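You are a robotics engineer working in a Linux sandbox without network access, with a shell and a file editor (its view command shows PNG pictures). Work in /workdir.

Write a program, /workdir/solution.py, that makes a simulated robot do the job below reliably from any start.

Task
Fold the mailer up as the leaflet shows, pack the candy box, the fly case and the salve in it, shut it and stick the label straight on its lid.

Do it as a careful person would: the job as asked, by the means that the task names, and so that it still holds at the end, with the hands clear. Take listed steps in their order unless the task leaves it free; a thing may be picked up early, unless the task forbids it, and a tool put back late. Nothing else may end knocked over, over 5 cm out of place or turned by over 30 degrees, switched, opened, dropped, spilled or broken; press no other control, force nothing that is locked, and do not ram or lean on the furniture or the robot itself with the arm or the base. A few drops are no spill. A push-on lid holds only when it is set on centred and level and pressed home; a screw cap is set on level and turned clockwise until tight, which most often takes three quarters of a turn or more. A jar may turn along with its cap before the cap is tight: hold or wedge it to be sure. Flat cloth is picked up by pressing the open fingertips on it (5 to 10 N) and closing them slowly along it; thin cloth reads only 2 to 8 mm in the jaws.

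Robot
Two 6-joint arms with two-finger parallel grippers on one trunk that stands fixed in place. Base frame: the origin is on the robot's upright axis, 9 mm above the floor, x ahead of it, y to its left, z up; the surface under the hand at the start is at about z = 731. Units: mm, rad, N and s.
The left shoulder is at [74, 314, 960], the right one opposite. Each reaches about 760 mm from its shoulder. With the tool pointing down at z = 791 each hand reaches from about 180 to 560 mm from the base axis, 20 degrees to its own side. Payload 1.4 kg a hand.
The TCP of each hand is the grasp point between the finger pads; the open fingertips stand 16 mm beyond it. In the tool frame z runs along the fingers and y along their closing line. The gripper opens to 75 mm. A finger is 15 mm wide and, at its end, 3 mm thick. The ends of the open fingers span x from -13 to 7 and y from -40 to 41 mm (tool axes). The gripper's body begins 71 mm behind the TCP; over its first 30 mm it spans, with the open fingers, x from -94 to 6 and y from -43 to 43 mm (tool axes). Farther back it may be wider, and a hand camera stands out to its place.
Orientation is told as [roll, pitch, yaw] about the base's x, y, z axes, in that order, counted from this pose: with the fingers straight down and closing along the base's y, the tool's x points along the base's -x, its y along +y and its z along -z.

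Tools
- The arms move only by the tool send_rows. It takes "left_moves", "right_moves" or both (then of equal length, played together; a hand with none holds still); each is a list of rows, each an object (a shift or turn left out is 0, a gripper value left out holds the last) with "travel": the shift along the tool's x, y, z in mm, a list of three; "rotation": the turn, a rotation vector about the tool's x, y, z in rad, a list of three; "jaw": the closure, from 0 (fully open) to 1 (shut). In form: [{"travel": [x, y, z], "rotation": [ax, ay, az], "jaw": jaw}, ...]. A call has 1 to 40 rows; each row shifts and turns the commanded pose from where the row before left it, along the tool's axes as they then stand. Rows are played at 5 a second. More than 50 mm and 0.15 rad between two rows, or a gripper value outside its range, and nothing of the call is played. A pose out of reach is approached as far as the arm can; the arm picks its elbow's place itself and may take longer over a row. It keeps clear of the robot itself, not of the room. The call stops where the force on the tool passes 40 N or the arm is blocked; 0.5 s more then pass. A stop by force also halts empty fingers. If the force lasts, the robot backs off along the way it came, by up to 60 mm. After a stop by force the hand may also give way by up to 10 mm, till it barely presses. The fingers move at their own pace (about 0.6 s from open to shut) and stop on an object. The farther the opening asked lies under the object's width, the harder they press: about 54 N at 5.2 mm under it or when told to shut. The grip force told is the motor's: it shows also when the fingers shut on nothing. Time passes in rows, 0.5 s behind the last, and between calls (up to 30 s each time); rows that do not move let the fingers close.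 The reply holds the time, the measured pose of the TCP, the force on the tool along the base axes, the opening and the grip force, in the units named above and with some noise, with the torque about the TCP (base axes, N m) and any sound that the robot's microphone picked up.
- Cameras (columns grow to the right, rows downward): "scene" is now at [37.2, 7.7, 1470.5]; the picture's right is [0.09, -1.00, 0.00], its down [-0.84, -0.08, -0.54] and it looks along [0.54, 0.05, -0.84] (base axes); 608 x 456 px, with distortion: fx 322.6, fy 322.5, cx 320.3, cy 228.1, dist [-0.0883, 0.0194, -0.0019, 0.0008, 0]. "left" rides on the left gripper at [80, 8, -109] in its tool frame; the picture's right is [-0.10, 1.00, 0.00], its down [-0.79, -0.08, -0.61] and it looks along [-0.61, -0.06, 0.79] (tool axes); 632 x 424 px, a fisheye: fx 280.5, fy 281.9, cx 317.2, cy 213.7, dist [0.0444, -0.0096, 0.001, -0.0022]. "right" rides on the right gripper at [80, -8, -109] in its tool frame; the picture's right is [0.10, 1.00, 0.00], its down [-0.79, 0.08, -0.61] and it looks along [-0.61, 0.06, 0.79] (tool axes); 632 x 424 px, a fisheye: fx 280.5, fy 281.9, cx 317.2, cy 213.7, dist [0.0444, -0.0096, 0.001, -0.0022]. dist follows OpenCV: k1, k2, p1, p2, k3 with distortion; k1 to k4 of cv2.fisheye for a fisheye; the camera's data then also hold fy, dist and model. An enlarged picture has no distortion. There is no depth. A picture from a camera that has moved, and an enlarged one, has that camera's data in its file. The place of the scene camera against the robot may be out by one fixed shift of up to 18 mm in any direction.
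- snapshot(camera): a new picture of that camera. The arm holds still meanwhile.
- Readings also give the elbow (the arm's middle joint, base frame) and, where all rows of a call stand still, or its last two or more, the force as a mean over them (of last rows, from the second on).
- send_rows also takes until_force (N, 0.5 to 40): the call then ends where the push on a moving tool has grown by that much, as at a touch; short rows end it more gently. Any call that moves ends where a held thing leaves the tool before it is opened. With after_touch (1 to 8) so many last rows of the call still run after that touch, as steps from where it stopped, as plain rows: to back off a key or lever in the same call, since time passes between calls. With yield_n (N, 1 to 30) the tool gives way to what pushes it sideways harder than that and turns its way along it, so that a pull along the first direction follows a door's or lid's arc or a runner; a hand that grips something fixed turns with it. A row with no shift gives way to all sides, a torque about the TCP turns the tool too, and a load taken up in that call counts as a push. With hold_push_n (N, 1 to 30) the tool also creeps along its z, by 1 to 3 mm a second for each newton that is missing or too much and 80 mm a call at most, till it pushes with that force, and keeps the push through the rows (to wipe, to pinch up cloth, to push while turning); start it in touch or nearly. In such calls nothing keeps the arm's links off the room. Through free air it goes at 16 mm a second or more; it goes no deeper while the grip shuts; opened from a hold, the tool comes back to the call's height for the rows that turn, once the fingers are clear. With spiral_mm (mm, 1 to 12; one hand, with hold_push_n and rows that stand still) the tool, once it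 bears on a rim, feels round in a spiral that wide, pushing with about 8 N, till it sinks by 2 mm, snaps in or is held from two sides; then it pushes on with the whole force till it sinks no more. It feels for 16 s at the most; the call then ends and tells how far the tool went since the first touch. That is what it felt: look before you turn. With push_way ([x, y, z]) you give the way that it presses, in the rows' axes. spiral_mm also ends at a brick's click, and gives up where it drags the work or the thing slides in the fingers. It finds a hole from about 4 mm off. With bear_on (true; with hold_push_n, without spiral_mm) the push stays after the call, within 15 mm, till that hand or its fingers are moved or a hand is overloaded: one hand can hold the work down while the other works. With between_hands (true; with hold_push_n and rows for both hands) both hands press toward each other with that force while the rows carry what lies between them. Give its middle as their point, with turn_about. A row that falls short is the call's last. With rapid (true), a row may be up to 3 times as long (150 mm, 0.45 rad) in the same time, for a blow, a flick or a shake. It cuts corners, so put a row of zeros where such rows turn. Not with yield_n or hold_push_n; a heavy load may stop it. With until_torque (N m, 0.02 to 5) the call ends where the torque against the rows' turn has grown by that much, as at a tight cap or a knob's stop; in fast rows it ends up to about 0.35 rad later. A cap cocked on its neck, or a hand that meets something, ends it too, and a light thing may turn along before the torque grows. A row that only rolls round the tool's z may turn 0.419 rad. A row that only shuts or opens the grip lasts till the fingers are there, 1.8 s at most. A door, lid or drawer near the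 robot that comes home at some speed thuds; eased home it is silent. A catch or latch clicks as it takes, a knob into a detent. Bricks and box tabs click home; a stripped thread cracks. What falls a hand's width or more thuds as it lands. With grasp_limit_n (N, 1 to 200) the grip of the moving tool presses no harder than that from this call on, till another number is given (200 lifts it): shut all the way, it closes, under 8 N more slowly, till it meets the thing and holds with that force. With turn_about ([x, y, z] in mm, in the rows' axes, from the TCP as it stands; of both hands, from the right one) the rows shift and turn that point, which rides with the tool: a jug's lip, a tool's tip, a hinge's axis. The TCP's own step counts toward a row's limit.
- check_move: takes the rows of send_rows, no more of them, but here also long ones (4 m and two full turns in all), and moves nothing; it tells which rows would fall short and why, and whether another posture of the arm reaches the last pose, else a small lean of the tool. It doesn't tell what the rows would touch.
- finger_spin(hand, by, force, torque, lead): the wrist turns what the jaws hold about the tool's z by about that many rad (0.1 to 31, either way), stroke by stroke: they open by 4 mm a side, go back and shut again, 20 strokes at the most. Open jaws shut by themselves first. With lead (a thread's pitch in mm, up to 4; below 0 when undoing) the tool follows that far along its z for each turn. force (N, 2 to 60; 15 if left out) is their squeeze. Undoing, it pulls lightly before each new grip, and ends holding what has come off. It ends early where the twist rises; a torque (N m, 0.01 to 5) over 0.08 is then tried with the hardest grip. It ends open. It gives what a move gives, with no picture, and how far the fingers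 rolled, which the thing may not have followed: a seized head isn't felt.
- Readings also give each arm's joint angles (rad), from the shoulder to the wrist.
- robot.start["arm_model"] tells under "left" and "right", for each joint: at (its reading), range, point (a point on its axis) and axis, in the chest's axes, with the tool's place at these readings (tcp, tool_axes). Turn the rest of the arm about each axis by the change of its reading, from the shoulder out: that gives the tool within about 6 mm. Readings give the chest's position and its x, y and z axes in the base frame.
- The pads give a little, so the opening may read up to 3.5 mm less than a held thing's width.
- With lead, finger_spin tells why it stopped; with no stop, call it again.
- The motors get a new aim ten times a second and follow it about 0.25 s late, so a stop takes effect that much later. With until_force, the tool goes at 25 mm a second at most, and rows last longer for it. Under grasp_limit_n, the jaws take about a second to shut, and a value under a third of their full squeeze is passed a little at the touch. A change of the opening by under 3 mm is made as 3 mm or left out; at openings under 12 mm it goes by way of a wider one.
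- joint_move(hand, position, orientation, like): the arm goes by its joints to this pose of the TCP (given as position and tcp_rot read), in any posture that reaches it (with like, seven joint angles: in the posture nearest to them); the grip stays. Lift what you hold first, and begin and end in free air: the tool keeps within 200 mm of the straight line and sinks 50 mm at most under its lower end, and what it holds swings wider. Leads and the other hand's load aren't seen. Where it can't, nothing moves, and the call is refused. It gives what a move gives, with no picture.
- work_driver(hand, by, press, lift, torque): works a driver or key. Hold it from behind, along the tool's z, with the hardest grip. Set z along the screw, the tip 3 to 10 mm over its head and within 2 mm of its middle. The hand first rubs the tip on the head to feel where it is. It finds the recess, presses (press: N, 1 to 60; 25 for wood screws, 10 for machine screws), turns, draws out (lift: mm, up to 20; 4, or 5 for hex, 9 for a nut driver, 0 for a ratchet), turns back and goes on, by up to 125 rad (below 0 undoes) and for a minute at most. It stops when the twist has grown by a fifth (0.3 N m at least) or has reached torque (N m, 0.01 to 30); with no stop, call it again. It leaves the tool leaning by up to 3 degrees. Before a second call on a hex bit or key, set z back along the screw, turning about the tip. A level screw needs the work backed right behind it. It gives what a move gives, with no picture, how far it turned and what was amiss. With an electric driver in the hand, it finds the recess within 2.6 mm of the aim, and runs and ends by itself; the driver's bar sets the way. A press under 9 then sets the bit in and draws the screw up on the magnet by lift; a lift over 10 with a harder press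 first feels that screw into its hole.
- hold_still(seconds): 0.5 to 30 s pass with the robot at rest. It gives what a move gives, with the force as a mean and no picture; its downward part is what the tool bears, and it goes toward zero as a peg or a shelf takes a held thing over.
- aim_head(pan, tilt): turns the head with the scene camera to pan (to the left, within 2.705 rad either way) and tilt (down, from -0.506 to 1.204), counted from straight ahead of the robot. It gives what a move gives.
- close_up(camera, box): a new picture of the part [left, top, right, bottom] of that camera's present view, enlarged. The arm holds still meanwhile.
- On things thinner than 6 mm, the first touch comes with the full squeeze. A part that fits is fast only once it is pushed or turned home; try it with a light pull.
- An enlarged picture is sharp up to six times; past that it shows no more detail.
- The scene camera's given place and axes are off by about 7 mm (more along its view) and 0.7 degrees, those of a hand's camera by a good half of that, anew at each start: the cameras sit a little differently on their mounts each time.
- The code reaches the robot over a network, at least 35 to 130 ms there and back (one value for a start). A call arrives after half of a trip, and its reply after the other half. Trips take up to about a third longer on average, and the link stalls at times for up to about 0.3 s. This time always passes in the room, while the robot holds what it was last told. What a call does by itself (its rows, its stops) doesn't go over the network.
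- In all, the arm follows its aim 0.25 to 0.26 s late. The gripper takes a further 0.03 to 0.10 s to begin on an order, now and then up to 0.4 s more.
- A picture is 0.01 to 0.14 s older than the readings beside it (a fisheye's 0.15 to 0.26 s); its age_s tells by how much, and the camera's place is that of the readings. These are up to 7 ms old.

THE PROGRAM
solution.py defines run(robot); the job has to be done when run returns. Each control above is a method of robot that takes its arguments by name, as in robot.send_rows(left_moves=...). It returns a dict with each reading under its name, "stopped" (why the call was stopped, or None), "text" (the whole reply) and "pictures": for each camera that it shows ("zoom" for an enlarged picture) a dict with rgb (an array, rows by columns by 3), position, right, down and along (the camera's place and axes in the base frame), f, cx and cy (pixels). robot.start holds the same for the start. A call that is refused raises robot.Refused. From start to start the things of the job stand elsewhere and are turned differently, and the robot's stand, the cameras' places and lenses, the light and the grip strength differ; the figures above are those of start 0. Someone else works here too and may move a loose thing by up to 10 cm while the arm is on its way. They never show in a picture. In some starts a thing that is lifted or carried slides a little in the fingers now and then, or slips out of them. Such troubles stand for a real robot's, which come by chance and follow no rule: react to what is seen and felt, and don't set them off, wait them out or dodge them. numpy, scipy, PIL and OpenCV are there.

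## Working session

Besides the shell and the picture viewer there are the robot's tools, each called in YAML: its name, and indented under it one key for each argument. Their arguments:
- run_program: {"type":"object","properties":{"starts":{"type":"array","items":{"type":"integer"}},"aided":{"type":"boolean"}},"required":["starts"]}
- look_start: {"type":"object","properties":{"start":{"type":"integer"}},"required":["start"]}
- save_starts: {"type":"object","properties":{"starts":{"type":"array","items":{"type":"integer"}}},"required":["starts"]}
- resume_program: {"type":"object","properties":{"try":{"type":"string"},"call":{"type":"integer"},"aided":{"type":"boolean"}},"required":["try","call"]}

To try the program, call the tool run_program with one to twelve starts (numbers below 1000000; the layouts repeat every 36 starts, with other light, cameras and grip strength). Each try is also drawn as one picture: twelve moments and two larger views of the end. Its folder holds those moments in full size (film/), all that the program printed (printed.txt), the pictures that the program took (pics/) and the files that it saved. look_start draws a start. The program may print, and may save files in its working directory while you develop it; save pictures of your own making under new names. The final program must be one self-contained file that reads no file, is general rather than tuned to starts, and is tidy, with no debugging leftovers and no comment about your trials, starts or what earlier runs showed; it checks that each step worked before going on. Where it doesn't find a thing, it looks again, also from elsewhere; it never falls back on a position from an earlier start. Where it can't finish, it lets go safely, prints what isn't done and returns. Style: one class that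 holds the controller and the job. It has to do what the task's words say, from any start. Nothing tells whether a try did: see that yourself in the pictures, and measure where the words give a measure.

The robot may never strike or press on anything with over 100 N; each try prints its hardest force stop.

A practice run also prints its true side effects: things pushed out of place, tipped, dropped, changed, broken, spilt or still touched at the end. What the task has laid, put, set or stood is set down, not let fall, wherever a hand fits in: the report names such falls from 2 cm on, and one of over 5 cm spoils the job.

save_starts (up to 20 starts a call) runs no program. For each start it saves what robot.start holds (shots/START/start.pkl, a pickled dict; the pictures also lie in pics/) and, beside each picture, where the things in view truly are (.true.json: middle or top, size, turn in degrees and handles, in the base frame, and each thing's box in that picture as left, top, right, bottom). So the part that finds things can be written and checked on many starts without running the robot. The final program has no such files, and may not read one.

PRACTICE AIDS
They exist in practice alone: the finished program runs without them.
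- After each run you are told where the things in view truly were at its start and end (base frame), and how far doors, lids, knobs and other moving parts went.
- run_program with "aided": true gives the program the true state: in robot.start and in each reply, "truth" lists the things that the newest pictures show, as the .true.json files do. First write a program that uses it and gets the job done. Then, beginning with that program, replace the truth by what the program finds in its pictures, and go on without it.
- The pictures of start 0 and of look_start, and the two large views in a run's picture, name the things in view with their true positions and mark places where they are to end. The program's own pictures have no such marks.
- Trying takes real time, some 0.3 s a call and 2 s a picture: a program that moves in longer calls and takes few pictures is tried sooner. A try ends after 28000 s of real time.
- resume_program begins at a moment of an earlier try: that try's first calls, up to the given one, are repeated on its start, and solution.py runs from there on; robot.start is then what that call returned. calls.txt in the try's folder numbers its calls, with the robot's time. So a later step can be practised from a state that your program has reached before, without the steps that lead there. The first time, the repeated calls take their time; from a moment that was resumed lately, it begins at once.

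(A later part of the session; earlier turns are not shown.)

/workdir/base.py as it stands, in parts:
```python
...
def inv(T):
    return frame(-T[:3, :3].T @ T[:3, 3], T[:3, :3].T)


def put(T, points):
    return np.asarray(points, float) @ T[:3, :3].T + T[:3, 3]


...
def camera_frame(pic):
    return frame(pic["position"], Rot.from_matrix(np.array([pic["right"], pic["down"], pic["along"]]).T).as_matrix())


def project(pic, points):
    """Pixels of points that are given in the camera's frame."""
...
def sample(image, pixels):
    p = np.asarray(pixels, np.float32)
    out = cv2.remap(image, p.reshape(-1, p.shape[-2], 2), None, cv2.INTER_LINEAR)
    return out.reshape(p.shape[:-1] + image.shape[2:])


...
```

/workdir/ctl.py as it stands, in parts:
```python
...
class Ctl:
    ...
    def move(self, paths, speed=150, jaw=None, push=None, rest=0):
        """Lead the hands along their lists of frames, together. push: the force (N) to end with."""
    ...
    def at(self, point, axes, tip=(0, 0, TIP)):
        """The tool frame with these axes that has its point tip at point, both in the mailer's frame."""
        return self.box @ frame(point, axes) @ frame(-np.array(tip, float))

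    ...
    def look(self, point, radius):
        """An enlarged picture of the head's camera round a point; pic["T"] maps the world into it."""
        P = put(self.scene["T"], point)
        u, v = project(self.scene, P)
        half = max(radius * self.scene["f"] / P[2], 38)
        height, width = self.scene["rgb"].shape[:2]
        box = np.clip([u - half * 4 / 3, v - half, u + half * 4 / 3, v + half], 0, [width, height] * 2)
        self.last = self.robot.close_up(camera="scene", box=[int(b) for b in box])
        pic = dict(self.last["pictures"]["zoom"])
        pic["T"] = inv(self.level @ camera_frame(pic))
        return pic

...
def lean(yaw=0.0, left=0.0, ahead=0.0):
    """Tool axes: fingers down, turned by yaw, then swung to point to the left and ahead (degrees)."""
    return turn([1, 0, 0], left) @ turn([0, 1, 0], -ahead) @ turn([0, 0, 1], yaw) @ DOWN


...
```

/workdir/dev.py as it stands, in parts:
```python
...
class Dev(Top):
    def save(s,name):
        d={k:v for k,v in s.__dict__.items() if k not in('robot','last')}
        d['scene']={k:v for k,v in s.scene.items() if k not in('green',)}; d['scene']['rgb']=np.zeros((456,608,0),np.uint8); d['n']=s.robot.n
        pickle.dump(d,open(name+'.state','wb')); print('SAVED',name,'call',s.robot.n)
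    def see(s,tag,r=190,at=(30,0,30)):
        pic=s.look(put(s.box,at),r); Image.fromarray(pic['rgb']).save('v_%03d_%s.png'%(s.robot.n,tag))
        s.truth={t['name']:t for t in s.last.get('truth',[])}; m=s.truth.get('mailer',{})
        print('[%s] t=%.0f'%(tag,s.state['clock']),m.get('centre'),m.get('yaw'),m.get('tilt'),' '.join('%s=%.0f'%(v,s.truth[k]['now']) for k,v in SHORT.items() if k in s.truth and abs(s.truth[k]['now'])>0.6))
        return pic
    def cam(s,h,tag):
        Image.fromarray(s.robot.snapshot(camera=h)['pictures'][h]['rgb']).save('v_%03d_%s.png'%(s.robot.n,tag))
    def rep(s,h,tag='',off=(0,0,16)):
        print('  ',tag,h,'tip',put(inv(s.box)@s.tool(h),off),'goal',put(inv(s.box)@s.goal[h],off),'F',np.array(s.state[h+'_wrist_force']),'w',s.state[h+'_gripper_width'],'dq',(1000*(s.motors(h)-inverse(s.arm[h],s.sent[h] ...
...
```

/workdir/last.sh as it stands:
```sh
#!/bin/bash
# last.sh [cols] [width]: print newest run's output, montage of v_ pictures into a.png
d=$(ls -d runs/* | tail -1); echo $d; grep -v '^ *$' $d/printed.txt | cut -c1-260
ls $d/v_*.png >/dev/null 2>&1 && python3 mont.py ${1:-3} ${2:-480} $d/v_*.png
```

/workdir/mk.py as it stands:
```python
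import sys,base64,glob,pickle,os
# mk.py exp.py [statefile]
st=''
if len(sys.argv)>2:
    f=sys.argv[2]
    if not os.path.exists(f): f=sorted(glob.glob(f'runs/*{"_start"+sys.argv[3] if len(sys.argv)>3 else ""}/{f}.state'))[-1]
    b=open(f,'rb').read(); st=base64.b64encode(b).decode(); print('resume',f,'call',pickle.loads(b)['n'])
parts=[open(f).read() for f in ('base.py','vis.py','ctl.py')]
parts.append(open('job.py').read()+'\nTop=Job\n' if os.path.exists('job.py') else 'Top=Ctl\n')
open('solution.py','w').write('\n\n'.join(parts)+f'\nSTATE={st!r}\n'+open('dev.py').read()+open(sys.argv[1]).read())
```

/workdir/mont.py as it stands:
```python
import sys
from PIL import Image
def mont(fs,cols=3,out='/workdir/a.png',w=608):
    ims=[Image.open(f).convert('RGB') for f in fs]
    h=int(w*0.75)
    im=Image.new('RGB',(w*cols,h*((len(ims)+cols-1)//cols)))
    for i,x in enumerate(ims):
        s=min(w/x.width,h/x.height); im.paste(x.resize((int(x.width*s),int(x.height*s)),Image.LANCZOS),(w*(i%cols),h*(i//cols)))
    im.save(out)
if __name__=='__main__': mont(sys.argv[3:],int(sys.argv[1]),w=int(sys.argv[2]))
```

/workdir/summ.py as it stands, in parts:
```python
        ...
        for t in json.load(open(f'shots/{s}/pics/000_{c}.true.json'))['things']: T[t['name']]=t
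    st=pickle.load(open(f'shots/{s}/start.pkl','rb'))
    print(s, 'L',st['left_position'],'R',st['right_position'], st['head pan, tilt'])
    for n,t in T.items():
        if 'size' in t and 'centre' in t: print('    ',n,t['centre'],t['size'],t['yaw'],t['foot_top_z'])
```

resume_program:
  try: "006_start1"
  call: 49
  aided: true

```text
start 1: the program ran to its end; ended at 94 s after 20 calls; force stops 0; side effects: gift mailer is still touched; picture: runs/007_start1/film.png
truly, at the start (base frame, mm): mailer middle [334.0, -14.0, 750.0], turned -82.0 degrees; candy box middle [303.0, 291.0, 757.0], turned 119.0 degrees; mailer inside top [338.0, -13.0, 752.0], turned -82.0 degrees; fly case middle [405.0, 400.0, 757.0], turned 48.0 degrees; salve middle [405.0, 266.0, 757.0], turned -130.0 degrees; label middle [383.0, -327.0, 824.0], turned -67.0 degrees; mailer front wall middle [255.0, -25.0, 750.0], turned to 0.0 degrees (shut 90.0, open 0.0); mailer left inner wall middle [307.0, 170.0, 750.0], turned to -0.0 degrees (shut 90.0, open 0.0); mailer right front ear middle [272.0, -137.0, 750.0], turned to -0.0 degrees (shut 90.0, open 0.0); mailer left wall top middle [312.0, 139.0, 750.0], turned to -0.0 degrees (shut 90.0, open 0.0); mailer right outer wall middle [352.0, -135.0, 750.0], turned to -0.0 degrees (shut 90.0, open 0.0); mailer left outer wall middle [317.0, 107.0, 750.0], turned to -0.0 degrees (shut 90.0, open 0.0); mailer right wall top middle [356.0, -167.0, 750.0], turned to -0.0 degrees (shut 90.0, open 0.0); mailer left front ear middle [240.0, 86.0, 750.0], turned to -0.0 degrees (shut 90.0, open 0.0); mailer left back ear middle [396.0, 109.0, 750.0], turned to 0.0 degrees (shut 90.0, open 0.0); mailer back wall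 middle [414.0, -2.0, 750.0], turned to -0.0 degrees (shut 90.0, open 0.0)
truly, at the end (base frame, mm): mailer middle [334.0, -14.0, 750.0], turned -82.0 degrees; candy box middle [303.0, 291.0, 757.0], turned 119.0 degrees; mailer inside top [338.0, -13.0, 752.0], turned -82.0 degrees; fly case middle [405.0, 400.0, 757.0], turned 48.0 degrees; salve middle [405.0, 266.0, 757.0], turned -130.0 degrees; label middle [383.0, -327.0, 824.0], turned -67.0 degrees; mailer front wall middle [255.0, -25.0, 750.0], turned to 0.0 degrees (shut 90.0, open 0.0); mailer back wall middle [414.0, -2.0, 750.0], turned to 0.0 degrees (shut 90.0, open 0.0); mailer left outer wall middle [317.0, 107.0, 750.0], turned to 0.0 degrees (shut 90.0, open 0.0); mailer right inner wall middle [361.0, -198.0, 751.0], turned to -1.4 degrees (shut 90.0, open 0.0); mailer left front ear middle [240.0, 86.0, 750.0], turned to 0.0 degrees (shut 90.0, open 0.0); label feeder middle [425.0, -309.0, 786.0], turned -67.0 degrees; mailer right outer wall middle [352.0, -135.0, 751.0], turned to 0.2 degrees (shut 90.0, open 0.0); mailer left back ear middle [396.0, 109.0, 750.0], turned to 0.0 degrees (shut 90.0, open 0.0); mailer right wall top middle [356.0, -167.0, 751.0], turned to 1.1 degrees (shut 90.0, open 0.0); mailer right front ear middle [272.0, -137.0, 750.0], turned to 0.0 degrees (shut 90.0, open 0.0)
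truly, parts that move: mailer front wall turns from 90 (shut) to 0 (open) degrees: 0 at the start, 0 to 0 on the way, 0 at the end; mailer left inner wall turns from 90 (shut) to 0 (open) degrees: -0 at the start, -0 to -0 on the way, -0 at the end; mailer right front ear turns from 90 (shut) to 0 (open) degrees: -0 at the start, -0 to -0 on the way, 0 at the end; mailer left wall top turns from 90 (shut) to 0 (open) degrees: -0 at the start, -0 to -0 on the way, -0 at the end; mailer right outer wall turns from 90 (shut) to 0 (open) degrees: -0 at the start, -0 to 8.4 on the way, 0.2 at the end; mailer left outer wall turns from 90 (shut) to 0 (open) degrees: -0 at the start, -0 to -0 on the way, 0 at the end; mailer right wall top turns from 90 (shut) to 0 (open) degrees: -0 at the start, -0 to 17.6 on the way, 1.1 at the end; mailer left front ear turns from 90 (shut) to 0 (open) degrees: -0 at the start, -0 to -0 on the way, 0 at the end
```

```bash
cd /workdir && ./last.sh
```

```text
runs/007_start1
    left tip [-2.1  1.6  6.8] goal [0. 0. 8.] F [ 1.5 -0.9  1.8] w 0.0 dq [ -2. -15.  -1.   9.  -4.  -3.]
    right tip [ -26.5 -226.4    7.6] goal [ -25. -228.    5.] F [-3.4  0.2  3. ] w 0.0 dq [ -2. -27.  -2.  14. -12.  -5.]
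   settled left tip [-2.2  1.2  6.2] goal [0. 0. 8.] F [ 1.  -2.1 -1.4] w 0.0 dq [-1. 12. -2. -9. -6. -3.]
    right tip [ -26.  -227.4    6.2] goal [ -25. -228.    5.] F [-5.2  0.9 12.7] w 0.0 dq [  5. -44.  -7.  51. -19.   6.]
    left tip [-3.1  1.7  3.8] goal [0.  0.  1.5] F [-0.6  1.8  7.2] w 0.0 dq [  1. -40. -15.   2. -18.   4.]
    right tip [ -25.1 -227.1    4.5] goal [ -25.  -228.    -1.5] F [-9.2  3.5 18.2] w 0.0 dq [  7. -59. -14.  49. -18.   4.]
    left tip [-5.5  4.   0.8] goal [0.  0.  1.5] F [ 0.1  0.  18. ] w 0.0 dq [  1. -92. -52. -97. -85.  30.]
   edge right tip [ -24.3 -218.1   -0.4] goal [ -25.  -213.5   -1.5] F [-1.3 -6.9  8.8] w 0.0 dq [-25. -37.   4.  33.  64. -36.]
[edge] t=80 [334.0, -14.0, 750.0] -82.0 0 
   20 right tip [ -24.8 -209.4   14. ] goal [ -25.  -210.2   17.4] F [ 0.6 -2.8 -1.8] w 0.0 dq [-14.  12.  16. -15.  50. -19.]
[lift] t=82 [334.0, -14.0, 750.0] -82.0 0 Ro=4 Rt=2 Ri=2
   50 right tip [ -24.9 -202.4   37.2] goal [ -25.  -193.7   40.9] F [ 0.7 -4.  -1.1] w 0.0 dq [-19.   9.  12. -13.  65. -27.]
[lift] t=84 [334.0, -14.0, 750.0] -82.0 0 Ro=8 Rt=10 Ri=9
   70 right tip [ -25.3 -195.8   47.1] goal [ -25.  -177.1   50.5] F [ 2.1 -3.8 -1.5] w 0.0 dq [-23.   8.   8.  -4.  83. -32.]
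[lift] t=86 [334.0, -14.0, 750.0] -82.0 0 Rt=1 Ri=-1
[rel] t=88 [334.0, -14.0, 750.0] -82.0 0 Rt=1 Ri=-1
[rel] t=94 [334.0, -14.0, 750.0] -82.0 0 Rt=1 Ri=-1
SAVED a call 69
```

View /workdir/a.png

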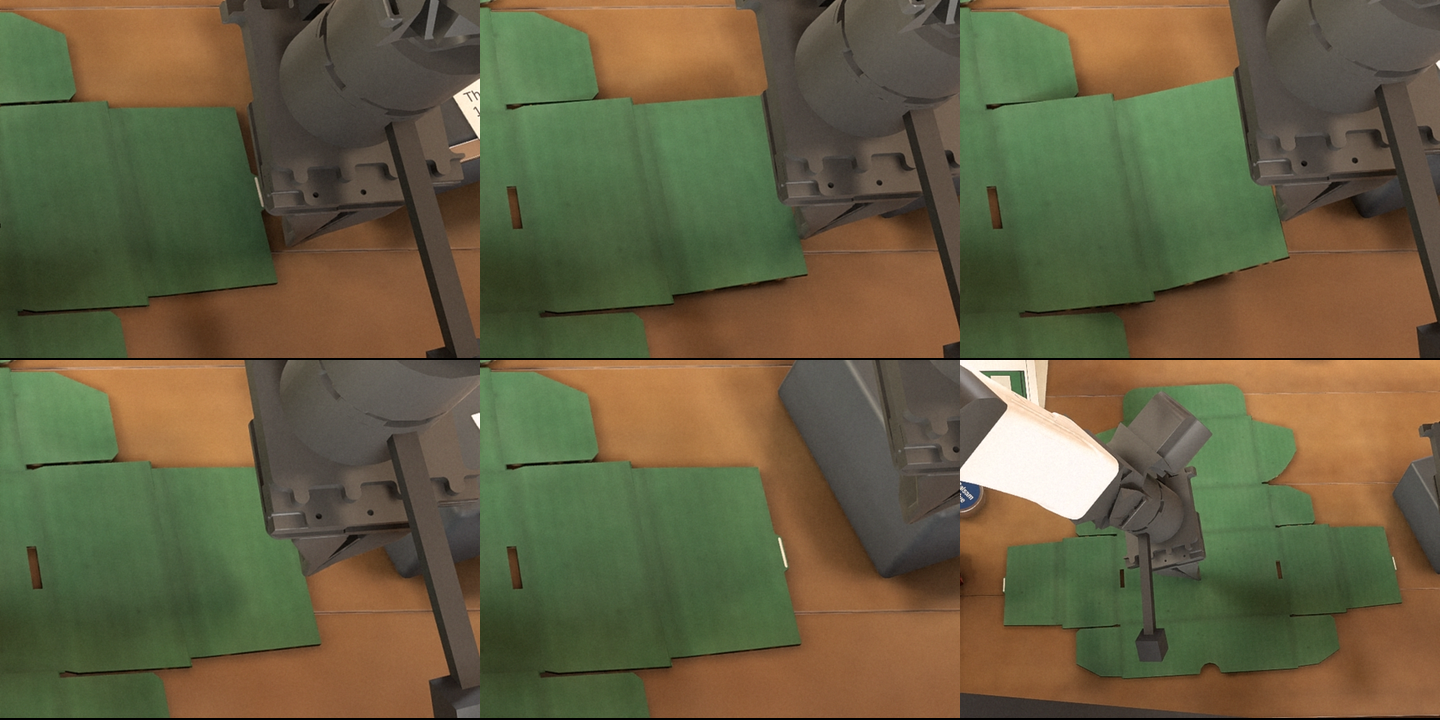

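```bash
cd /workdir && cat > top.py <<'E'
exec(open('base.py').read()); exec(open('vis.py').read())
import pickle,json
from PIL import Image
ims=[]
for s in range(36):
    st=pickle.load(open(f'shots/{s}/start.pkl','rb')); pic=st['pictures']['scene']
    m=json.load(open(f'shots/{s}/pics/000_scene.true.json'))['things'][0]
    x,y=np.meshgrid(np.arange(900,50,-5.),np.arange(750,-650,-5.),indexing='ij')
    o=sample(pic['rgb'],project(pic,put(inv(camera_frame(pic)),np.dstack([x,y,0*x+m['foot_top_z'][0]])))).copy()
    for X in range(100,900,100): cv2.line(o,(147,(900-X)//5),(153,(900-X)//5),(255,255,0))
    cv2.putText(o,str(s),(3,15),0,.6,(255,255,255),2); ims.append(o)
Image.fromarray(np.vstack([np.hstack(ims[i:i+6]) for i in range(0,36,6)])).save('a.png')
E
python3 top.py
```

```text
(no output)
```

View /workdir/a.png

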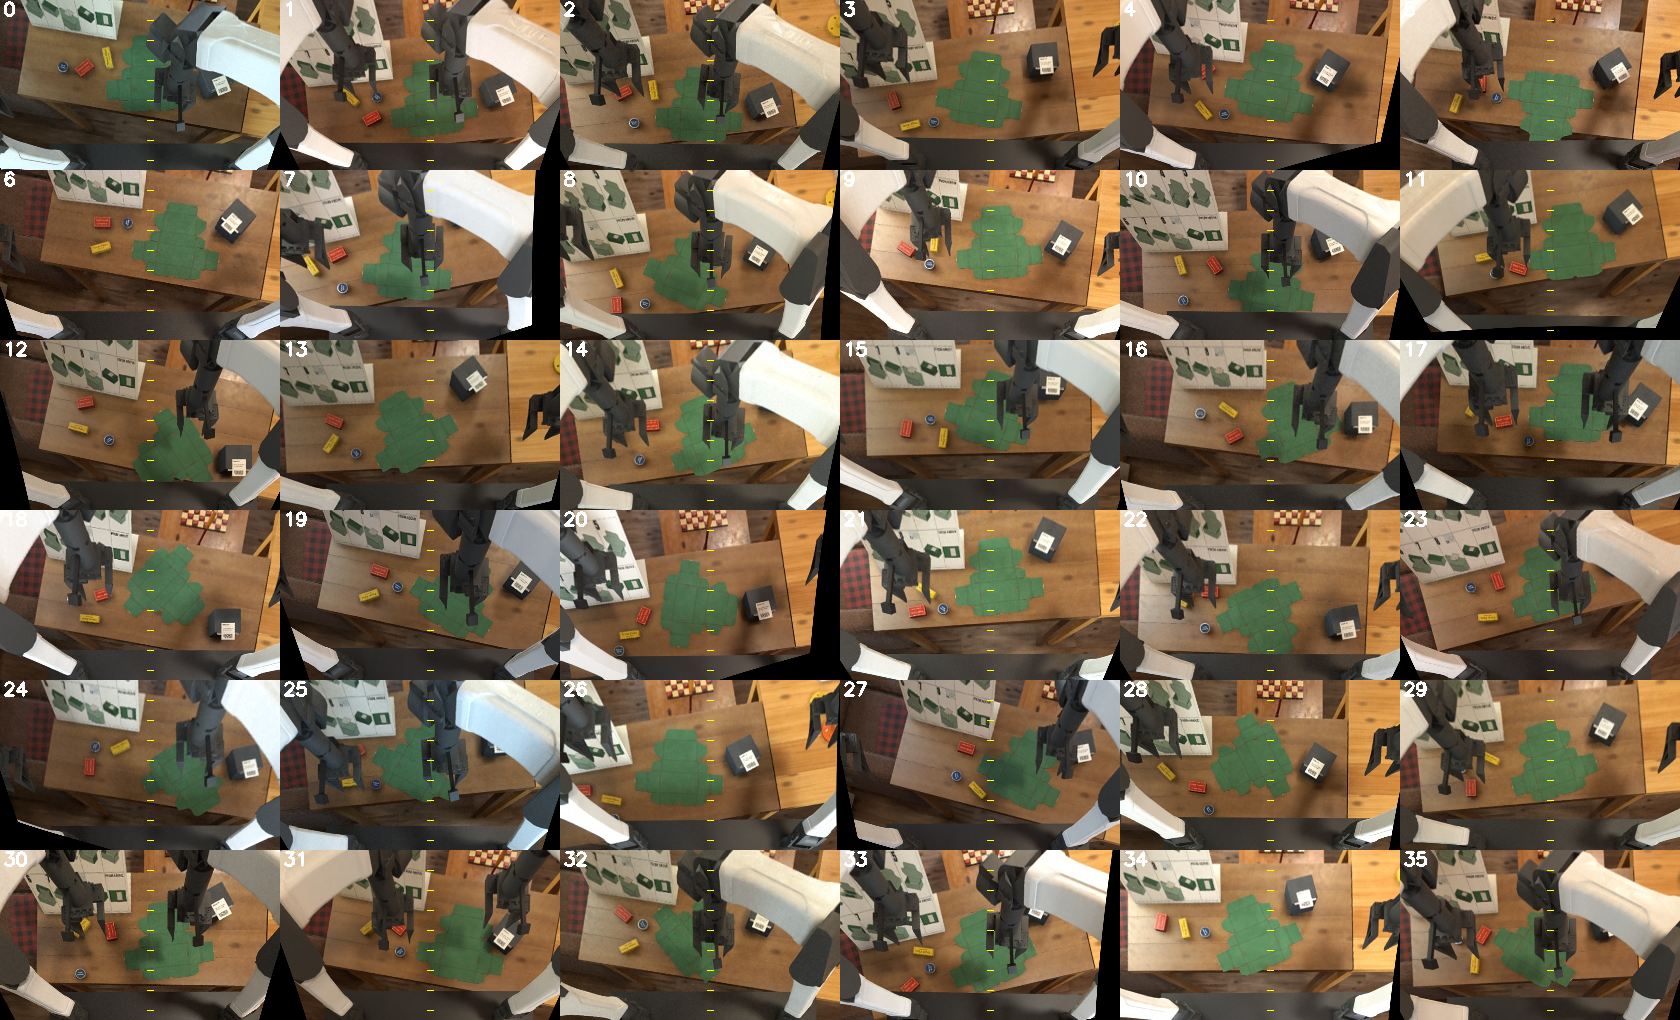

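```bash
cd /workdir
cat > e.py <<'E'
def exp(j):
    L,R='left','right'
    A=lean(0,25,10); B=lean(0,-15,0); tp=(0,37.5,16)
    j.move({R:j.at([0,0,40],A),L:j.at([-25,226,40],B,tp)},jaw={R:0})
    j.move({R:j.at([0,0,6],A),L:j.at([-25,226,5],B,tp)},speed=50); j.rep(R); j.rep(L,'',tp)
    j.move({R:j.at([0,0,1.5],A),L:j.at([-25,226,-1.5],B,tp)},speed=20,push={R:(0,0,-4),L:(0,0,-4)}); j.rep(R); j.rep(L,'',tp)
    j.move({},push={R:(0,0,-15)}); j.rep(R)
    j.move({L:j.at([-25,213.5,-1.5],B,tp)},speed=20,push={L:(0,-7,-3)}); j.rep(L,'edge',tp)
    j.see('edge',60,(0,180,20)); j.save('edge')
    for y,z,l,f in ((213,8,25,4),(212,16,50,4),(209,28,55,3),(200,35,55,3),(185,35,55,3)):
        j.move({L:j.at([-25,y,z],lean(0,-l,0),tp)},speed=40,push={L:(0,-f,-f*z/80)})
        j.rep(L,z,tp); j.see('lift',60,(0,180,20)); j.cam(L,'c')
    j.save('a')
E
python3 mk.py e.py cal
```

```text
resume runs/006_start1/cal.state call 49
```

resume_program:
  try: "006_start1"
  call: 49
  aided: true

```text
start 1: the program ran to its end; ended at 86 s after 21 calls; force stops 0; side effects: gift mailer is still touched; picture: runs/008_start1/film.png
truly, at the start (base frame, mm): mailer middle [334.0, -14.0, 750.0], turned -82.0 degrees; candy box middle [303.0, 291.0, 757.0], turned 119.0 degrees; mailer inside top [338.0, -13.0, 752.0], turned -82.0 degrees; fly case middle [405.0, 400.0, 757.0], turned 48.0 degrees; salve middle [405.0, 266.0, 757.0], turned -130.0 degrees; label middle [383.0, -327.0, 824.0], turned -67.0 degrees; mailer front wall middle [255.0, -25.0, 750.0], turned to 0.0 degrees (shut 90.0, open 0.0); mailer left inner wall middle [307.0, 170.0, 750.0], turned to -0.0 degrees (shut 90.0, open 0.0); mailer right front ear middle [272.0, -137.0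, 750.0], turned to -0.0 degrees (shut 90.0, open 0.0); mailer left wall top middle [312.0, 139.0, 750.0], turned to -0.0 degrees (shut 90.0, open 0.0); mailer right outer wall middle [352.0, -135.0, 750.0], turned to -0.0 degrees (shut 90.0, open 0.0); mailer left outer wall middle [317.0, 107.0, 750.0], turned to -0.0 degrees (shut 90.0, open 0.0); mailer right wall top middle [356.0, -167.0, 750.0], turned to -0.0 degrees (shut 90.0, open 0.0); mailer left front ear middle [240.0, 86.0, 750.0], turned to -0.0 degrees (shut 90.0, open 0.0); mailer left back ear middle [396.0, 109.0, 750.0], turned to 0.0 degrees (shut 90.0, open 0.0); mailer back wall middle [414.0, -2.0, 750.0], turned to -0.0 degrees (shut 90.0, open 0.0)
truly, at the end (base frame, mm): mailer middle [334.0, -14.0, 750.0], turned -82.0 degrees; candy box middle [303.0, 291.0, 757.0], turned 119.0 degrees; mailer inside top [338.0, -13.0, 752.0], turned -82.0 degrees; fly case middle [405.0, 400.0, 757.0], turned 48.0 degrees; salve middle [405.0, 266.0, 757.0], turned -130.0 degrees; label middle [383.0, -327.0, 824.0], turned -67.0 degrees; mailer left inner wall middle [307.0, 170.0, 752.0], turned to 0.0 degrees (shut 90.0, open 0.0); mailer left wall top middle [312.0, 139.0, 751.0], turned to 0.1 degrees (shut 90.0, open 0.0); mailer front wall middle [255.0, -25.0, 750.0], turned to 0.0 degrees (shut 90.0, open 0.0); mailer back wall middle [414.0, -2.0, 750.0], turned to -0.0 degrees (shut 90.0, open 0.0); mailer left outer wall middle [317.0, 107.0, 751.0], turned to 0.9 degrees (shut 90.0, open 0.0); mailer left front ear middle [240.0, 86.0, 750.0], turned to 0.0 degrees (shut 90.0, open 0.0); mailer right outer wall middle [352.0, -135.0, 750.0], turned to 0.0 degrees (shut 90.0, open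 0.0); mailer right front ear middle [272.0, -137.0, 750.0], turned to 0.0 degrees (shut 90.0, open 0.0); mailer right back ear middle [429.0, -114.0, 750.0], turned to 0.0 degrees (shut 90.0, open 0.0); mailer left back ear middle [396.0, 109.0, 750.0], turned to 0.0 degrees (shut 90.0, open 0.0)
truly, parts that move: mailer front wall turns from 90 (shut) to 0 (open) degrees: 0 at the start, 0 to 0 on the way, 0 at the end; mailer left inner wall turns from 90 (shut) to 0 (open) degrees: -0 at the start, -0 to -0 on the way, 0 at the end; mailer right front ear turns from 90 (shut) to 0 (open) degrees: -0 at the start, -0 to -0 on the way, 0 at the end; mailer left wall top turns from 90 (shut) to 0 (open) degrees: -0 at the start, -0 to 0.1 on the way, 0.1 at the end; mailer right outer wall turns from 90 (shut) to 0 (open) degrees: -0 at the start, -0 to -0 on the way, 0 at the end; mailer left outer wall turns from 90 (shut) to 0 (open) degrees: -0 at the start, -0 to 0.9 on the way, 0.9 at the end; mailer right wall top turns from 90 (shut) to 0 (open) degrees: -0 at the start, -0 to -0 on the way, -0 at the end; mailer left front ear turns from 90 (shut) to 0 (open) degrees: -0 at the start, -0 to -0 on the way, 0 at the end
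```

```bash
cd /workdir && ./last.sh 4 400
```

```text
runs/008_start1
    right tip [-1.4 -0.4  5.7] goal [-0.  0.  6.] F [-0.2  0.2  1.1] w 0.0 dq [ -4. -13.  -7.  13.   7.  -7.]
    left tip [-27.7 227.1   4.5] goal [-25. 226.   5.] F [ 0.9 -0.4  2.1] w 75.0 dq [ -1. -15.  -2.  10.  13.   0.]
    right tip [-2.8 -1.4  3. ] goal [-0.   0.   1.5] F [ 0.1 -1.9  8.1] w 0.0 dq [ -4. -41. -14.   0. -16.   1.]
    left tip [-29.6 228.6   0.2] goal [-25.  226.   -1.5] F [-1.2  1.5  9.6] w 74.8 dq [ -0. -37.  -8.  26.  -7.   4.]
    right tip [-3.6 -3.   1.1] goal [-0.   0.   1.5] F [ 0.6 -2.1 16.7] w 0.0 dq [ -3. -89. -43. -53. -81.  18.]
   edge left tip [-29.  223.5   0.4] goal [-25.  213.5  -1.5] F [-4.4  9.   9.8] w 75.0 dq [-26. -23.  21. 124. 105. -26.]
[edge] t=76 [334.0, -14.0, 750.0] -82.0 0 
SAVED edge call 55
   8 left tip [-25.4 202.1  12.5] goal [-25. 213.   8.] F [ 0.9 -1.6 -1.4] w 75.0 dq [ 4.  9. -7. 34. 12.  5.]
[lift] t=78 [334.0, -14.0, 750.0] -82.0 0 Lo=1
   16 left tip [-28.9 205.9  17.7] goal [-25. 212.  16.] F [-0.6 -1.5  1.9] w 75.0 dq [ 27. -29.   3.  -7.  45.  36.]
[lift] t=80 [334.0, -14.0, 750.0] -82.0 0 Lo=1
   28 left tip [-25.1 205.1  28.1] goal [-25. 209.  28.] F [ 0.9 -0.5 -1.5] w 75.0 dq [ 27. -18.  11. -23.  41.  34.]
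[lift] t=82 [334.0, -14.0, 750.0] -82.0 0 Lo=1
   35 left tip [-26.5 197.1  35.1] goal [-25. 200.  35.] F [ 1.3  0.8 -1.1] w 75.0 dq [12. -1. -8.  9. 25. 13.]
[lift] t=84 [334.0, -14.0, 750.0] -82.0 0 Lo=1
   35 left tip [-27.1 181.7  34. ] goal [-25. 185.  35.] F [ 2.6  1.5 -2. ] w 75.0 dq [17.  2. -9. 12. 25. 17.]
[lift] t=85 [334.0, -14.0, 750.0] -82.0 0 Lo=1
SAVED a call 70
```

View /workdir/a.png

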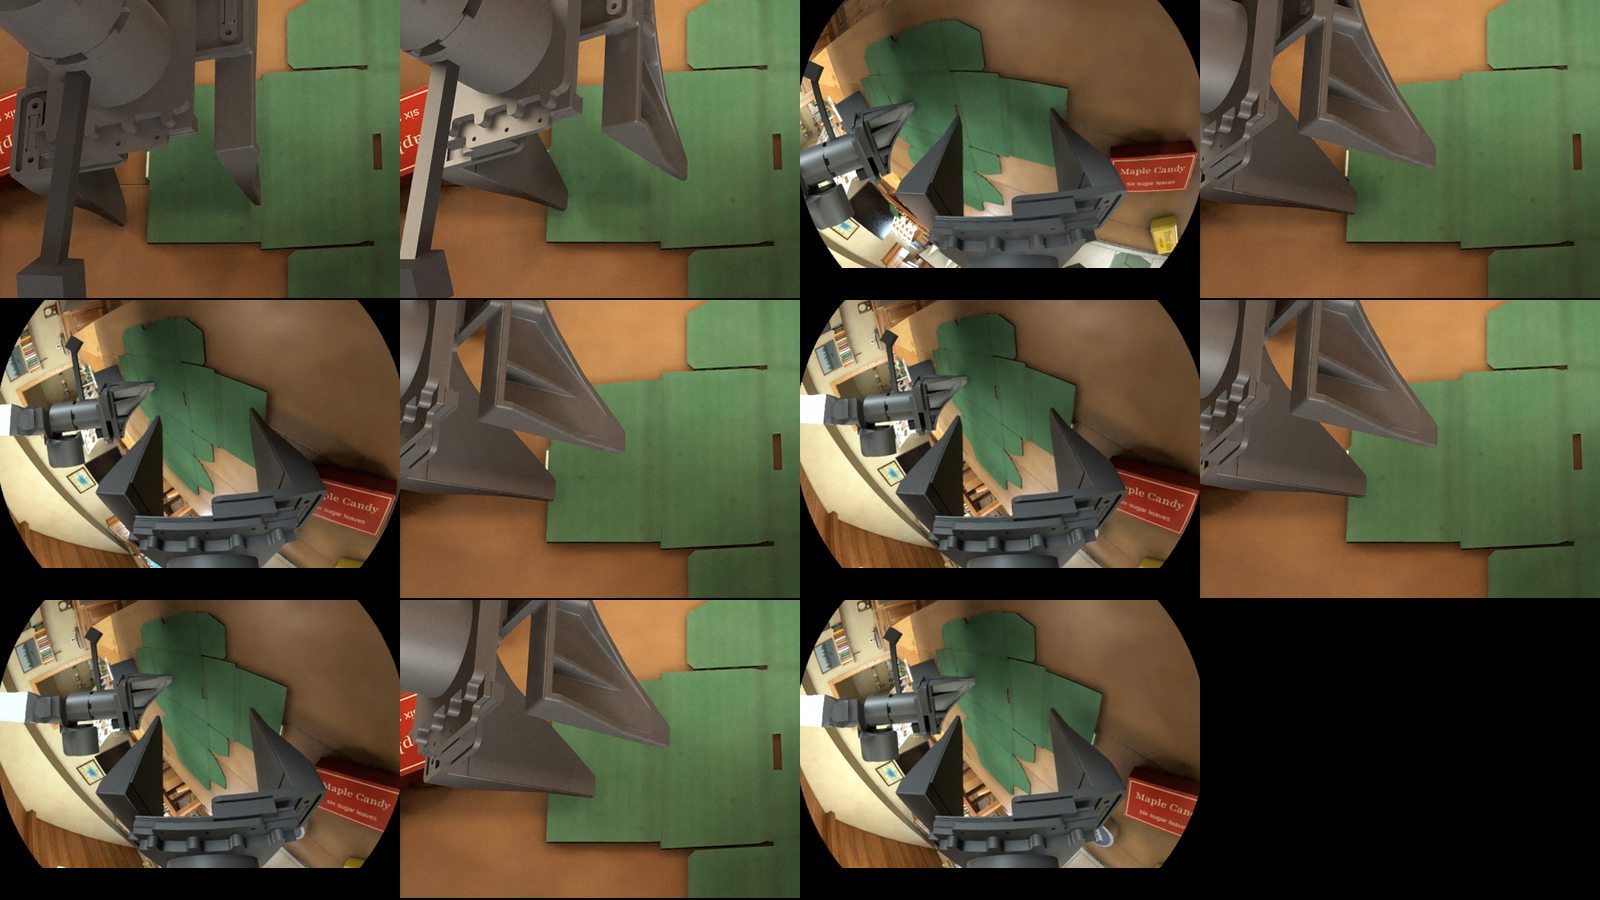

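```bash
cd /workdir && cat > e.py <<'E'
def exp(j):
    L,R='left','right'
    A=lean(0,25,10); B=lean(0,-15,0); tp=(0,37.5,16)
    j.move({R:j.at([0,0,40],A),L:j.at([-25,218,40],B,tp)},jaw={R:0})
    j.move({R:j.at([0,0,6],A),L:j.at([-25,218,5],B,tp)},speed=50); j.rep(R); j.rep(L,'',tp)
    j.move({R:j.at([0,0,1.5],A),L:j.at([-25,218,-.5],B,tp)},speed=20,push={R:(0,0,-4),L:(0,0,-1)}); j.rep(R); j.rep(L,'',tp)
    j.move({},push={R:(0,0,-15)}); j.rep(R)
    j.move({L:j.at([-25,213.5,0],B,tp)},speed=10,push={L:(0,-5,0)}); j.rep(L,'edge',tp)
    j.see('edge',60,(0,180,20)); j.save('edge')
    for y,z,l,f in ((213,8,20,4),(212,16,50,4),(209,28,55,3),(200,35,55,3),(185,35,55,3)):
        j.move({L:j.at([-25,y,z],lean(0,-l,0),tp)},speed=15 if z<10 else 40,push={L:(0,-f,-f*z/80)})
        j.rep(L,z,tp); j.see('lift',60,(0,180,20))
    j.save('a')
E
python3 mk.py e.py cal
```

```text
resume runs/006_start1/cal.state call 49
```

resume_program:
  try: "006_start1"
  call: 49
  aided: true

```text
start 1: the program ran to its end; ended at 85 s after 16 calls; force stops 0; side effects: gift mailer is still touched; picture: runs/009_start1/film.png
truly, at the start (base frame, mm): mailer middle [334.0, -14.0, 750.0], turned -82.0 degrees; candy box middle [303.0, 291.0, 757.0], turned 119.0 degrees; mailer inside top [338.0, -13.0, 752.0], turned -82.0 degrees; fly case middle [405.0, 400.0, 757.0], turned 48.0 degrees; salve middle [405.0, 266.0, 757.0], turned -130.0 degrees; label middle [383.0, -327.0, 824.0], turned -67.0 degrees; mailer front wall middle [255.0, -25.0, 750.0], turned to 0.0 degrees (shut 90.0, open 0.0); mailer left inner wall middle [307.0, 170.0, 750.0], turned to -0.0 degrees (shut 90.0, open 0.0); mailer right front ear middle [272.0, -137.0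, 750.0], turned to -0.0 degrees (shut 90.0, open 0.0); mailer left wall top middle [312.0, 139.0, 750.0], turned to -0.0 degrees (shut 90.0, open 0.0); mailer right outer wall middle [352.0, -135.0, 750.0], turned to -0.0 degrees (shut 90.0, open 0.0); mailer left outer wall middle [317.0, 107.0, 750.0], turned to -0.0 degrees (shut 90.0, open 0.0); mailer right wall top middle [356.0, -167.0, 750.0], turned to -0.0 degrees (shut 90.0, open 0.0); mailer left front ear middle [240.0, 86.0, 750.0], turned to -0.0 degrees (shut 90.0, open 0.0); mailer left back ear middle [396.0, 109.0, 750.0], turned to 0.0 degrees (shut 90.0, open 0.0); mailer back wall middle [414.0, -2.0, 750.0], turned to -0.0 degrees (shut 90.0, open 0.0)
truly, at the end (base frame, mm): mailer middle [334.0, -14.0, 750.0], turned -82.0 degrees; candy box middle [303.0, 291.0, 757.0], turned 119.0 degrees; mailer inside top [338.0, -14.0, 752.0], turned -82.0 degrees; fly case middle [405.0, 400.0, 757.0], turned 48.0 degrees; salve middle [405.0, 266.0, 757.0], turned -130.0 degrees; label middle [383.0, -327.0, 824.0], turned -67.0 degrees; mailer left inner wall middle [308.0, 170.0, 752.0], turned to 1.3 degrees (shut 90.0, open 0.0); mailer front wall middle [255.0, -26.0, 750.0], turned to 0.0 degrees (shut 90.0, open 0.0); mailer left wall top middle [312.0, 139.0, 751.0], turned to 1.2 degrees (shut 90.0, open 0.0); mailer back wall middle [414.0, -3.0, 750.0], turned to 0.0 degrees (shut 90.0, open 0.0); mailer left outer wall middle [317.0, 107.0, 751.0], turned to 0.3 degrees (shut 90.0, open 0.0); mailer left front ear middle [240.0, 86.0, 750.0], turned to 0.0 degrees (shut 90.0, open 0.0); mailer right outer wall middle [352.0, -135.0, 750.0], turned to 0.0 degrees (shut 90.0, open 0.0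); mailer right front ear middle [272.0, -137.0, 750.0], turned to 0.0 degrees (shut 90.0, open 0.0); mailer right back ear middle [429.0, -114.0, 750.0], turned to 0.0 degrees (shut 90.0, open 0.0); mailer left back ear middle [396.0, 108.0, 750.0], turned to 0.0 degrees (shut 90.0, open 0.0)
truly, parts that move: mailer front wall turns from 90 (shut) to 0 (open) degrees: 0 at the start, 0 to 0 on the way, 0 at the end; mailer left inner wall turns from 90 (shut) to 0 (open) degrees: -0 at the start, -0 to 1.3 on the way, 1.3 at the end; mailer right front ear turns from 90 (shut) to 0 (open) degrees: -0 at the start, -0 to -0 on the way, 0 at the end; mailer left wall top turns from 90 (shut) to 0 (open) degrees: -0 at the start, -0 to 1.2 on the way, 1.2 at the end; mailer right outer wall turns from 90 (shut) to 0 (open) degrees: -0 at the start, -0 to -0 on the way, 0 at the end; mailer left outer wall turns from 90 (shut) to 0 (open) degrees: -0 at the start, -0 to 2.1 on the way, 0.3 at the end; mailer right wall top turns from 90 (shut) to 0 (open) degrees: -0 at the start, -0 to -0 on the way, -0 at the end; mailer left front ear turns from 90 (shut) to 0 (open) degrees: -0 at the start, -0 to -0 on the way, 0 at the end
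```

```bash
cd /workdir && ./last.sh 3 400
```

```text
runs/009_start1
    right tip [-2.1 -0.6  5.8] goal [-0.  0.  6.] F [-0.2  0.4  1.1] w 0.0 dq [ -2. -18.  -1.   8.  11.  -6.]
    left tip [-27.4 218.4   4.4] goal [-25. 218.   5.] F [ 0.9 -0.4  2.1] w 75.0 dq [ -3. -12.  -6.  12.   5.  -7.]
    right tip [-2.9 -1.8  3. ] goal [-0.   0.   1.5] F [-0.1 -1.6  8.7] w 0.0 dq [ -3. -42. -13.   1. -14.   0.]
    left tip [-28.2 218.9   0.7] goal [-25.  218.   -0.5] F [-0.8  2.1  6.1] w 75.0 dq [ -4. -20. -10.  24.  -1.  -6.]
    right tip [-4.2 -2.8  0.8] goal [-0.   0.   1.5] F [-0.3 -2.4 19. ] w 0.0 dq [ -0. -88. -43. -51. -77.  20.]
   edge left tip [-26.  211.5   1.1] goal [-25.  213.5  -0. ] F [-2.4  4.1  4.5] w 75.0 dq [-16. -13.  25.  58.  59. -23.]
[edge] t=76 [334.0, -14.0, 750.0] -82.0 0 
SAVED edge call 55
   8 left tip [-25.5 212.5   7.8] goal [-25. 213.   8.] F [ 1.5  0.6 -2.1] w 75.0 dq [-3. 16. -1. 46. 59.  0.]
[lift] t=78 [334.0, -14.0, 750.0] -82.0 0 Lo=2 Lt=1
   16 left tip [-29.5 205.9  17.9] goal [-25. 212.  16.] F [ 0.7 -1.8 -0.6] w 75.0 dq [ 29. -27.  -3.   8.  47.  36.]
[lift] t=80 [334.0, -14.0, 750.0] -82.0 0 Lt=1 Li=1
   28 left tip [-25.9 205.6  27.8] goal [-25. 209.  28.] F [-1.2 -1.9 -1.2] w 75.0 dq [ 24. -16.  14. -25.  42.  42.]
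[lift] t=82 [334.0, -14.0, 750.0] -82.0 0 Lt=1 Li=1
   35 left tip [-26.4 196.4  35.1] goal [-25. 200.  35.] F [ 2.2  2.1 -1.6] w 75.0 dq [14. -1. -6.  3. 26. 22.]
[lift] t=83 [334.0, -14.0, 750.0] -82.0 0 Lt=1 Li=1
   35 left tip [-26.1 181.5  34.5] goal [-25. 185.  35.] F [-0.8  2.7  0.2] w 75.0 dq [17. -4. -3. -0. 26. 21.]
[lift] t=84 [334.0, -14.0, 750.0] -82.0 0 Lt=1 Li=1
SAVED a call 65
```

View /workdir/a.png

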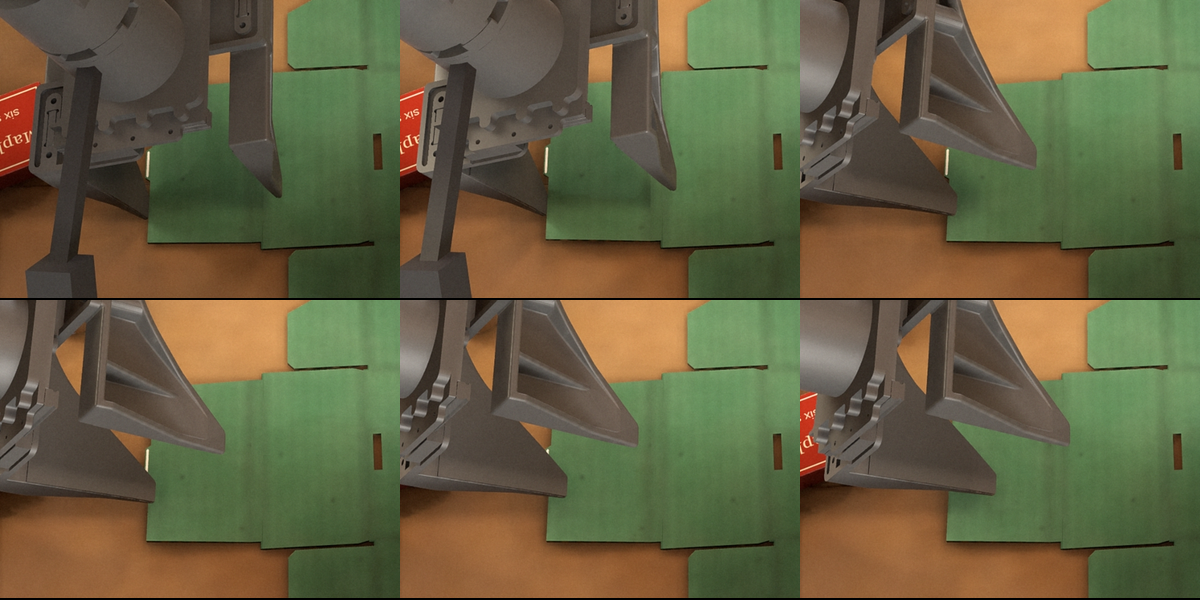

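```bash
cd /workdir && cat > e.py <<'E'
def exp(j):
    L,R='left','right'
    B=lean(0,-48,0); tp=(0,37.5,16)
    j.move({L:j.at([-25,222,20],B,tp)})
    j.move({L:j.at([-25,219,1],B,tp)},speed=20); j.rep(L,'',tp)
    j.move({L:j.at([-25,205,1],B,tp)},speed=10,push={L:(0,-4,0)}); j.rep(L,'',tp); j.see('in',70,(0,160,30))
    j.move({L:j.at([-25,190,5],B,tp)},speed=15,push={L:(0,-2,0)}); j.rep(L,'',tp); j.see('in',70,(0,160,30))
    if j.truth['mailer left outer wall']['now']<3: return
    j.save('under')
    j.move({L:j.at([-25,170,6],B,tp)},speed=25); j.rep(L,'',tp); j.see('in',70,(0,160,30))
    j.move({L:j.at([-25,165,40],B,tp)},speed=25); j.rep(L,'',tp); j.see('in',70,(0,160,30))
    j.move({L:[j.at([-25,200,10],B,tp),j.at([-25,222,6],B,tp)]},speed=25); j.rep(L,'',tp); j.see('out',70,(0,160,30))
    j.save('a')
E
python3 mk.py e.py a
```

```text
resume runs/009_start1/a.state call 65
```

resume_program:
  try: "009_start1"
  call: 65
  aided: true

```text
start 1: the program ran to its end; ended at 91 s after 6 calls; force stops 0; side effects: gift mailer is still touched; picture: runs/010_start1/film.png
truly, at the start (base frame, mm): mailer middle [334.0, -14.0, 750.0], turned -82.0 degrees; candy box middle [303.0, 291.0, 757.0], turned 119.0 degrees; mailer inside top [338.0, -13.0, 752.0], turned -82.0 degrees; fly case middle [405.0, 400.0, 757.0], turned 48.0 degrees; salve middle [405.0, 266.0, 757.0], turned -130.0 degrees; label middle [383.0, -327.0, 824.0], turned -67.0 degrees; mailer front wall middle [255.0, -25.0, 750.0], turned to 0.0 degrees (shut 90.0, open 0.0); mailer left inner wall middle [307.0, 170.0, 750.0], turned to -0.0 degrees (shut 90.0, open 0.0); mailer right front ear middle [272.0, -137.0, 750.0], turned to -0.0 degrees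 (shut 90.0, open 0.0); mailer left wall top middle [312.0, 139.0, 750.0], turned to -0.0 degrees (shut 90.0, open 0.0); mailer right outer wall middle [352.0, -135.0, 750.0], turned to -0.0 degrees (shut 90.0, open 0.0); mailer left outer wall middle [317.0, 107.0, 750.0], turned to -0.0 degrees (shut 90.0, open 0.0); mailer right wall top middle [356.0, -167.0, 750.0], turned to -0.0 degrees (shut 90.0, open 0.0); mailer left front ear middle [240.0, 86.0, 750.0], turned to -0.0 degrees (shut 90.0, open 0.0); mailer left back ear middle [396.0, 109.0, 750.0], turned to 0.0 degrees (shut 90.0, open 0.0); mailer back wall middle [414.0, -2.0, 750.0], turned to -0.0 degrees (shut 90.0, open 0.0)
truly, at the end (base frame, mm): mailer middle [334.0, -14.0, 750.0], turned -82.0 degrees; candy box middle [303.0, 291.0, 757.0], turned 119.0 degrees; mailer inside top [338.0, -14.0, 752.0], turned -82.0 degrees; fly case middle [405.0, 400.0, 757.0], turned 48.0 degrees; salve middle [405.0, 266.0, 757.0], turned -130.0 degrees; label middle [383.0, -327.0, 824.0], turned -67.0 degrees; mailer left inner wall middle [308.0, 170.0, 752.0], turned to 1.3 degrees (shut 90.0, open 0.0); mailer left wall top middle [312.0, 139.0, 751.0], turned to 1.2 degrees (shut 90.0, open 0.0); mailer front wall middle [255.0, -26.0, 750.0], turned to 0.0 degrees (shut 90.0, open 0.0); mailer left outer wall middle [317.0, 107.0, 751.0], turned to 0.3 degrees (shut 90.0, open 0.0); mailer back wall middle [414.0, -3.0, 750.0], turned to 0.0 degrees (shut 90.0, open 0.0); mailer left front ear middle [240.0, 86.0, 750.0], turned to 0.0 degrees (shut 90.0, open 0.0); mailer right outer wall middle [352.0, -135.0, 750.0], turned to 0.0 degrees (shut 90.0, open 0.0); mailer right front ear middle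 [272.0, -137.0, 750.0], turned to 0.0 degrees (shut 90.0, open 0.0); mailer right back ear middle [429.0, -114.0, 750.0], turned to 0.0 degrees (shut 90.0, open 0.0); mailer left back ear middle [396.0, 108.0, 750.0], turned to 0.0 degrees (shut 90.0, open 0.0)
truly, parts that move: mailer front wall turns from 90 (shut) to 0 (open) degrees: 0 at the start, 0 to 0 on the way, 0 at the end; mailer left inner wall turns from 90 (shut) to 0 (open) degrees: -0 at the start, -0 to 1.3 on the way, 1.3 at the end; mailer right front ear turns from 90 (shut) to 0 (open) degrees: -0 at the start, -0 to -0 on the way, 0 at the end; mailer left wall top turns from 90 (shut) to 0 (open) degrees: -0 at the start, -0 to 1.2 on the way, 1.2 at the end; mailer right outer wall turns from 90 (shut) to 0 (open) degrees: -0 at the start, -0 to -0 on the way, 0 at the end; mailer left outer wall turns from 90 (shut) to 0 (open) degrees: -0 at the start, -0 to 2.1 on the way, 0.3 at the end; mailer right wall top turns from 90 (shut) to 0 (open) degrees: -0 at the start, -0 to -0 on the way, -0 at the end; mailer left front ear turns from 90 (shut) to 0 (open) degrees: -0 at the start, -0 to -0 on the way, 0 at the end
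```

```bash
cd /workdir && ./last.sh 3 400
```

```text
runs/010_start1
    left tip [-25.5 220.3  12.8] goal [-25. 219.   1.] F [0.1 0.7 0.9] w 75.0 dq [  9. -80. -16.  78.  22.  10.]
    left tip [-26.1 202.3  15.2] goal [-25. 205.   1.] F [ 0.5  1.9 -0.7] w 75.0 dq [  4. -61. -20.  98.  41.  -6.]
[in] t=89 [334.0, -14.0, 750.0] -82.0 0 Lt=1 Li=1
    left tip [-26.4 188.8  19.1] goal [-25. 190.   5.] F [ 2.1  1.5 -2. ] w 75.0 dq [  4. -55. -19.  99.  21. -11.]
[in] t=91 [334.0, -14.0, 750.0] -82.0 0 Lt=1 Li=1
```

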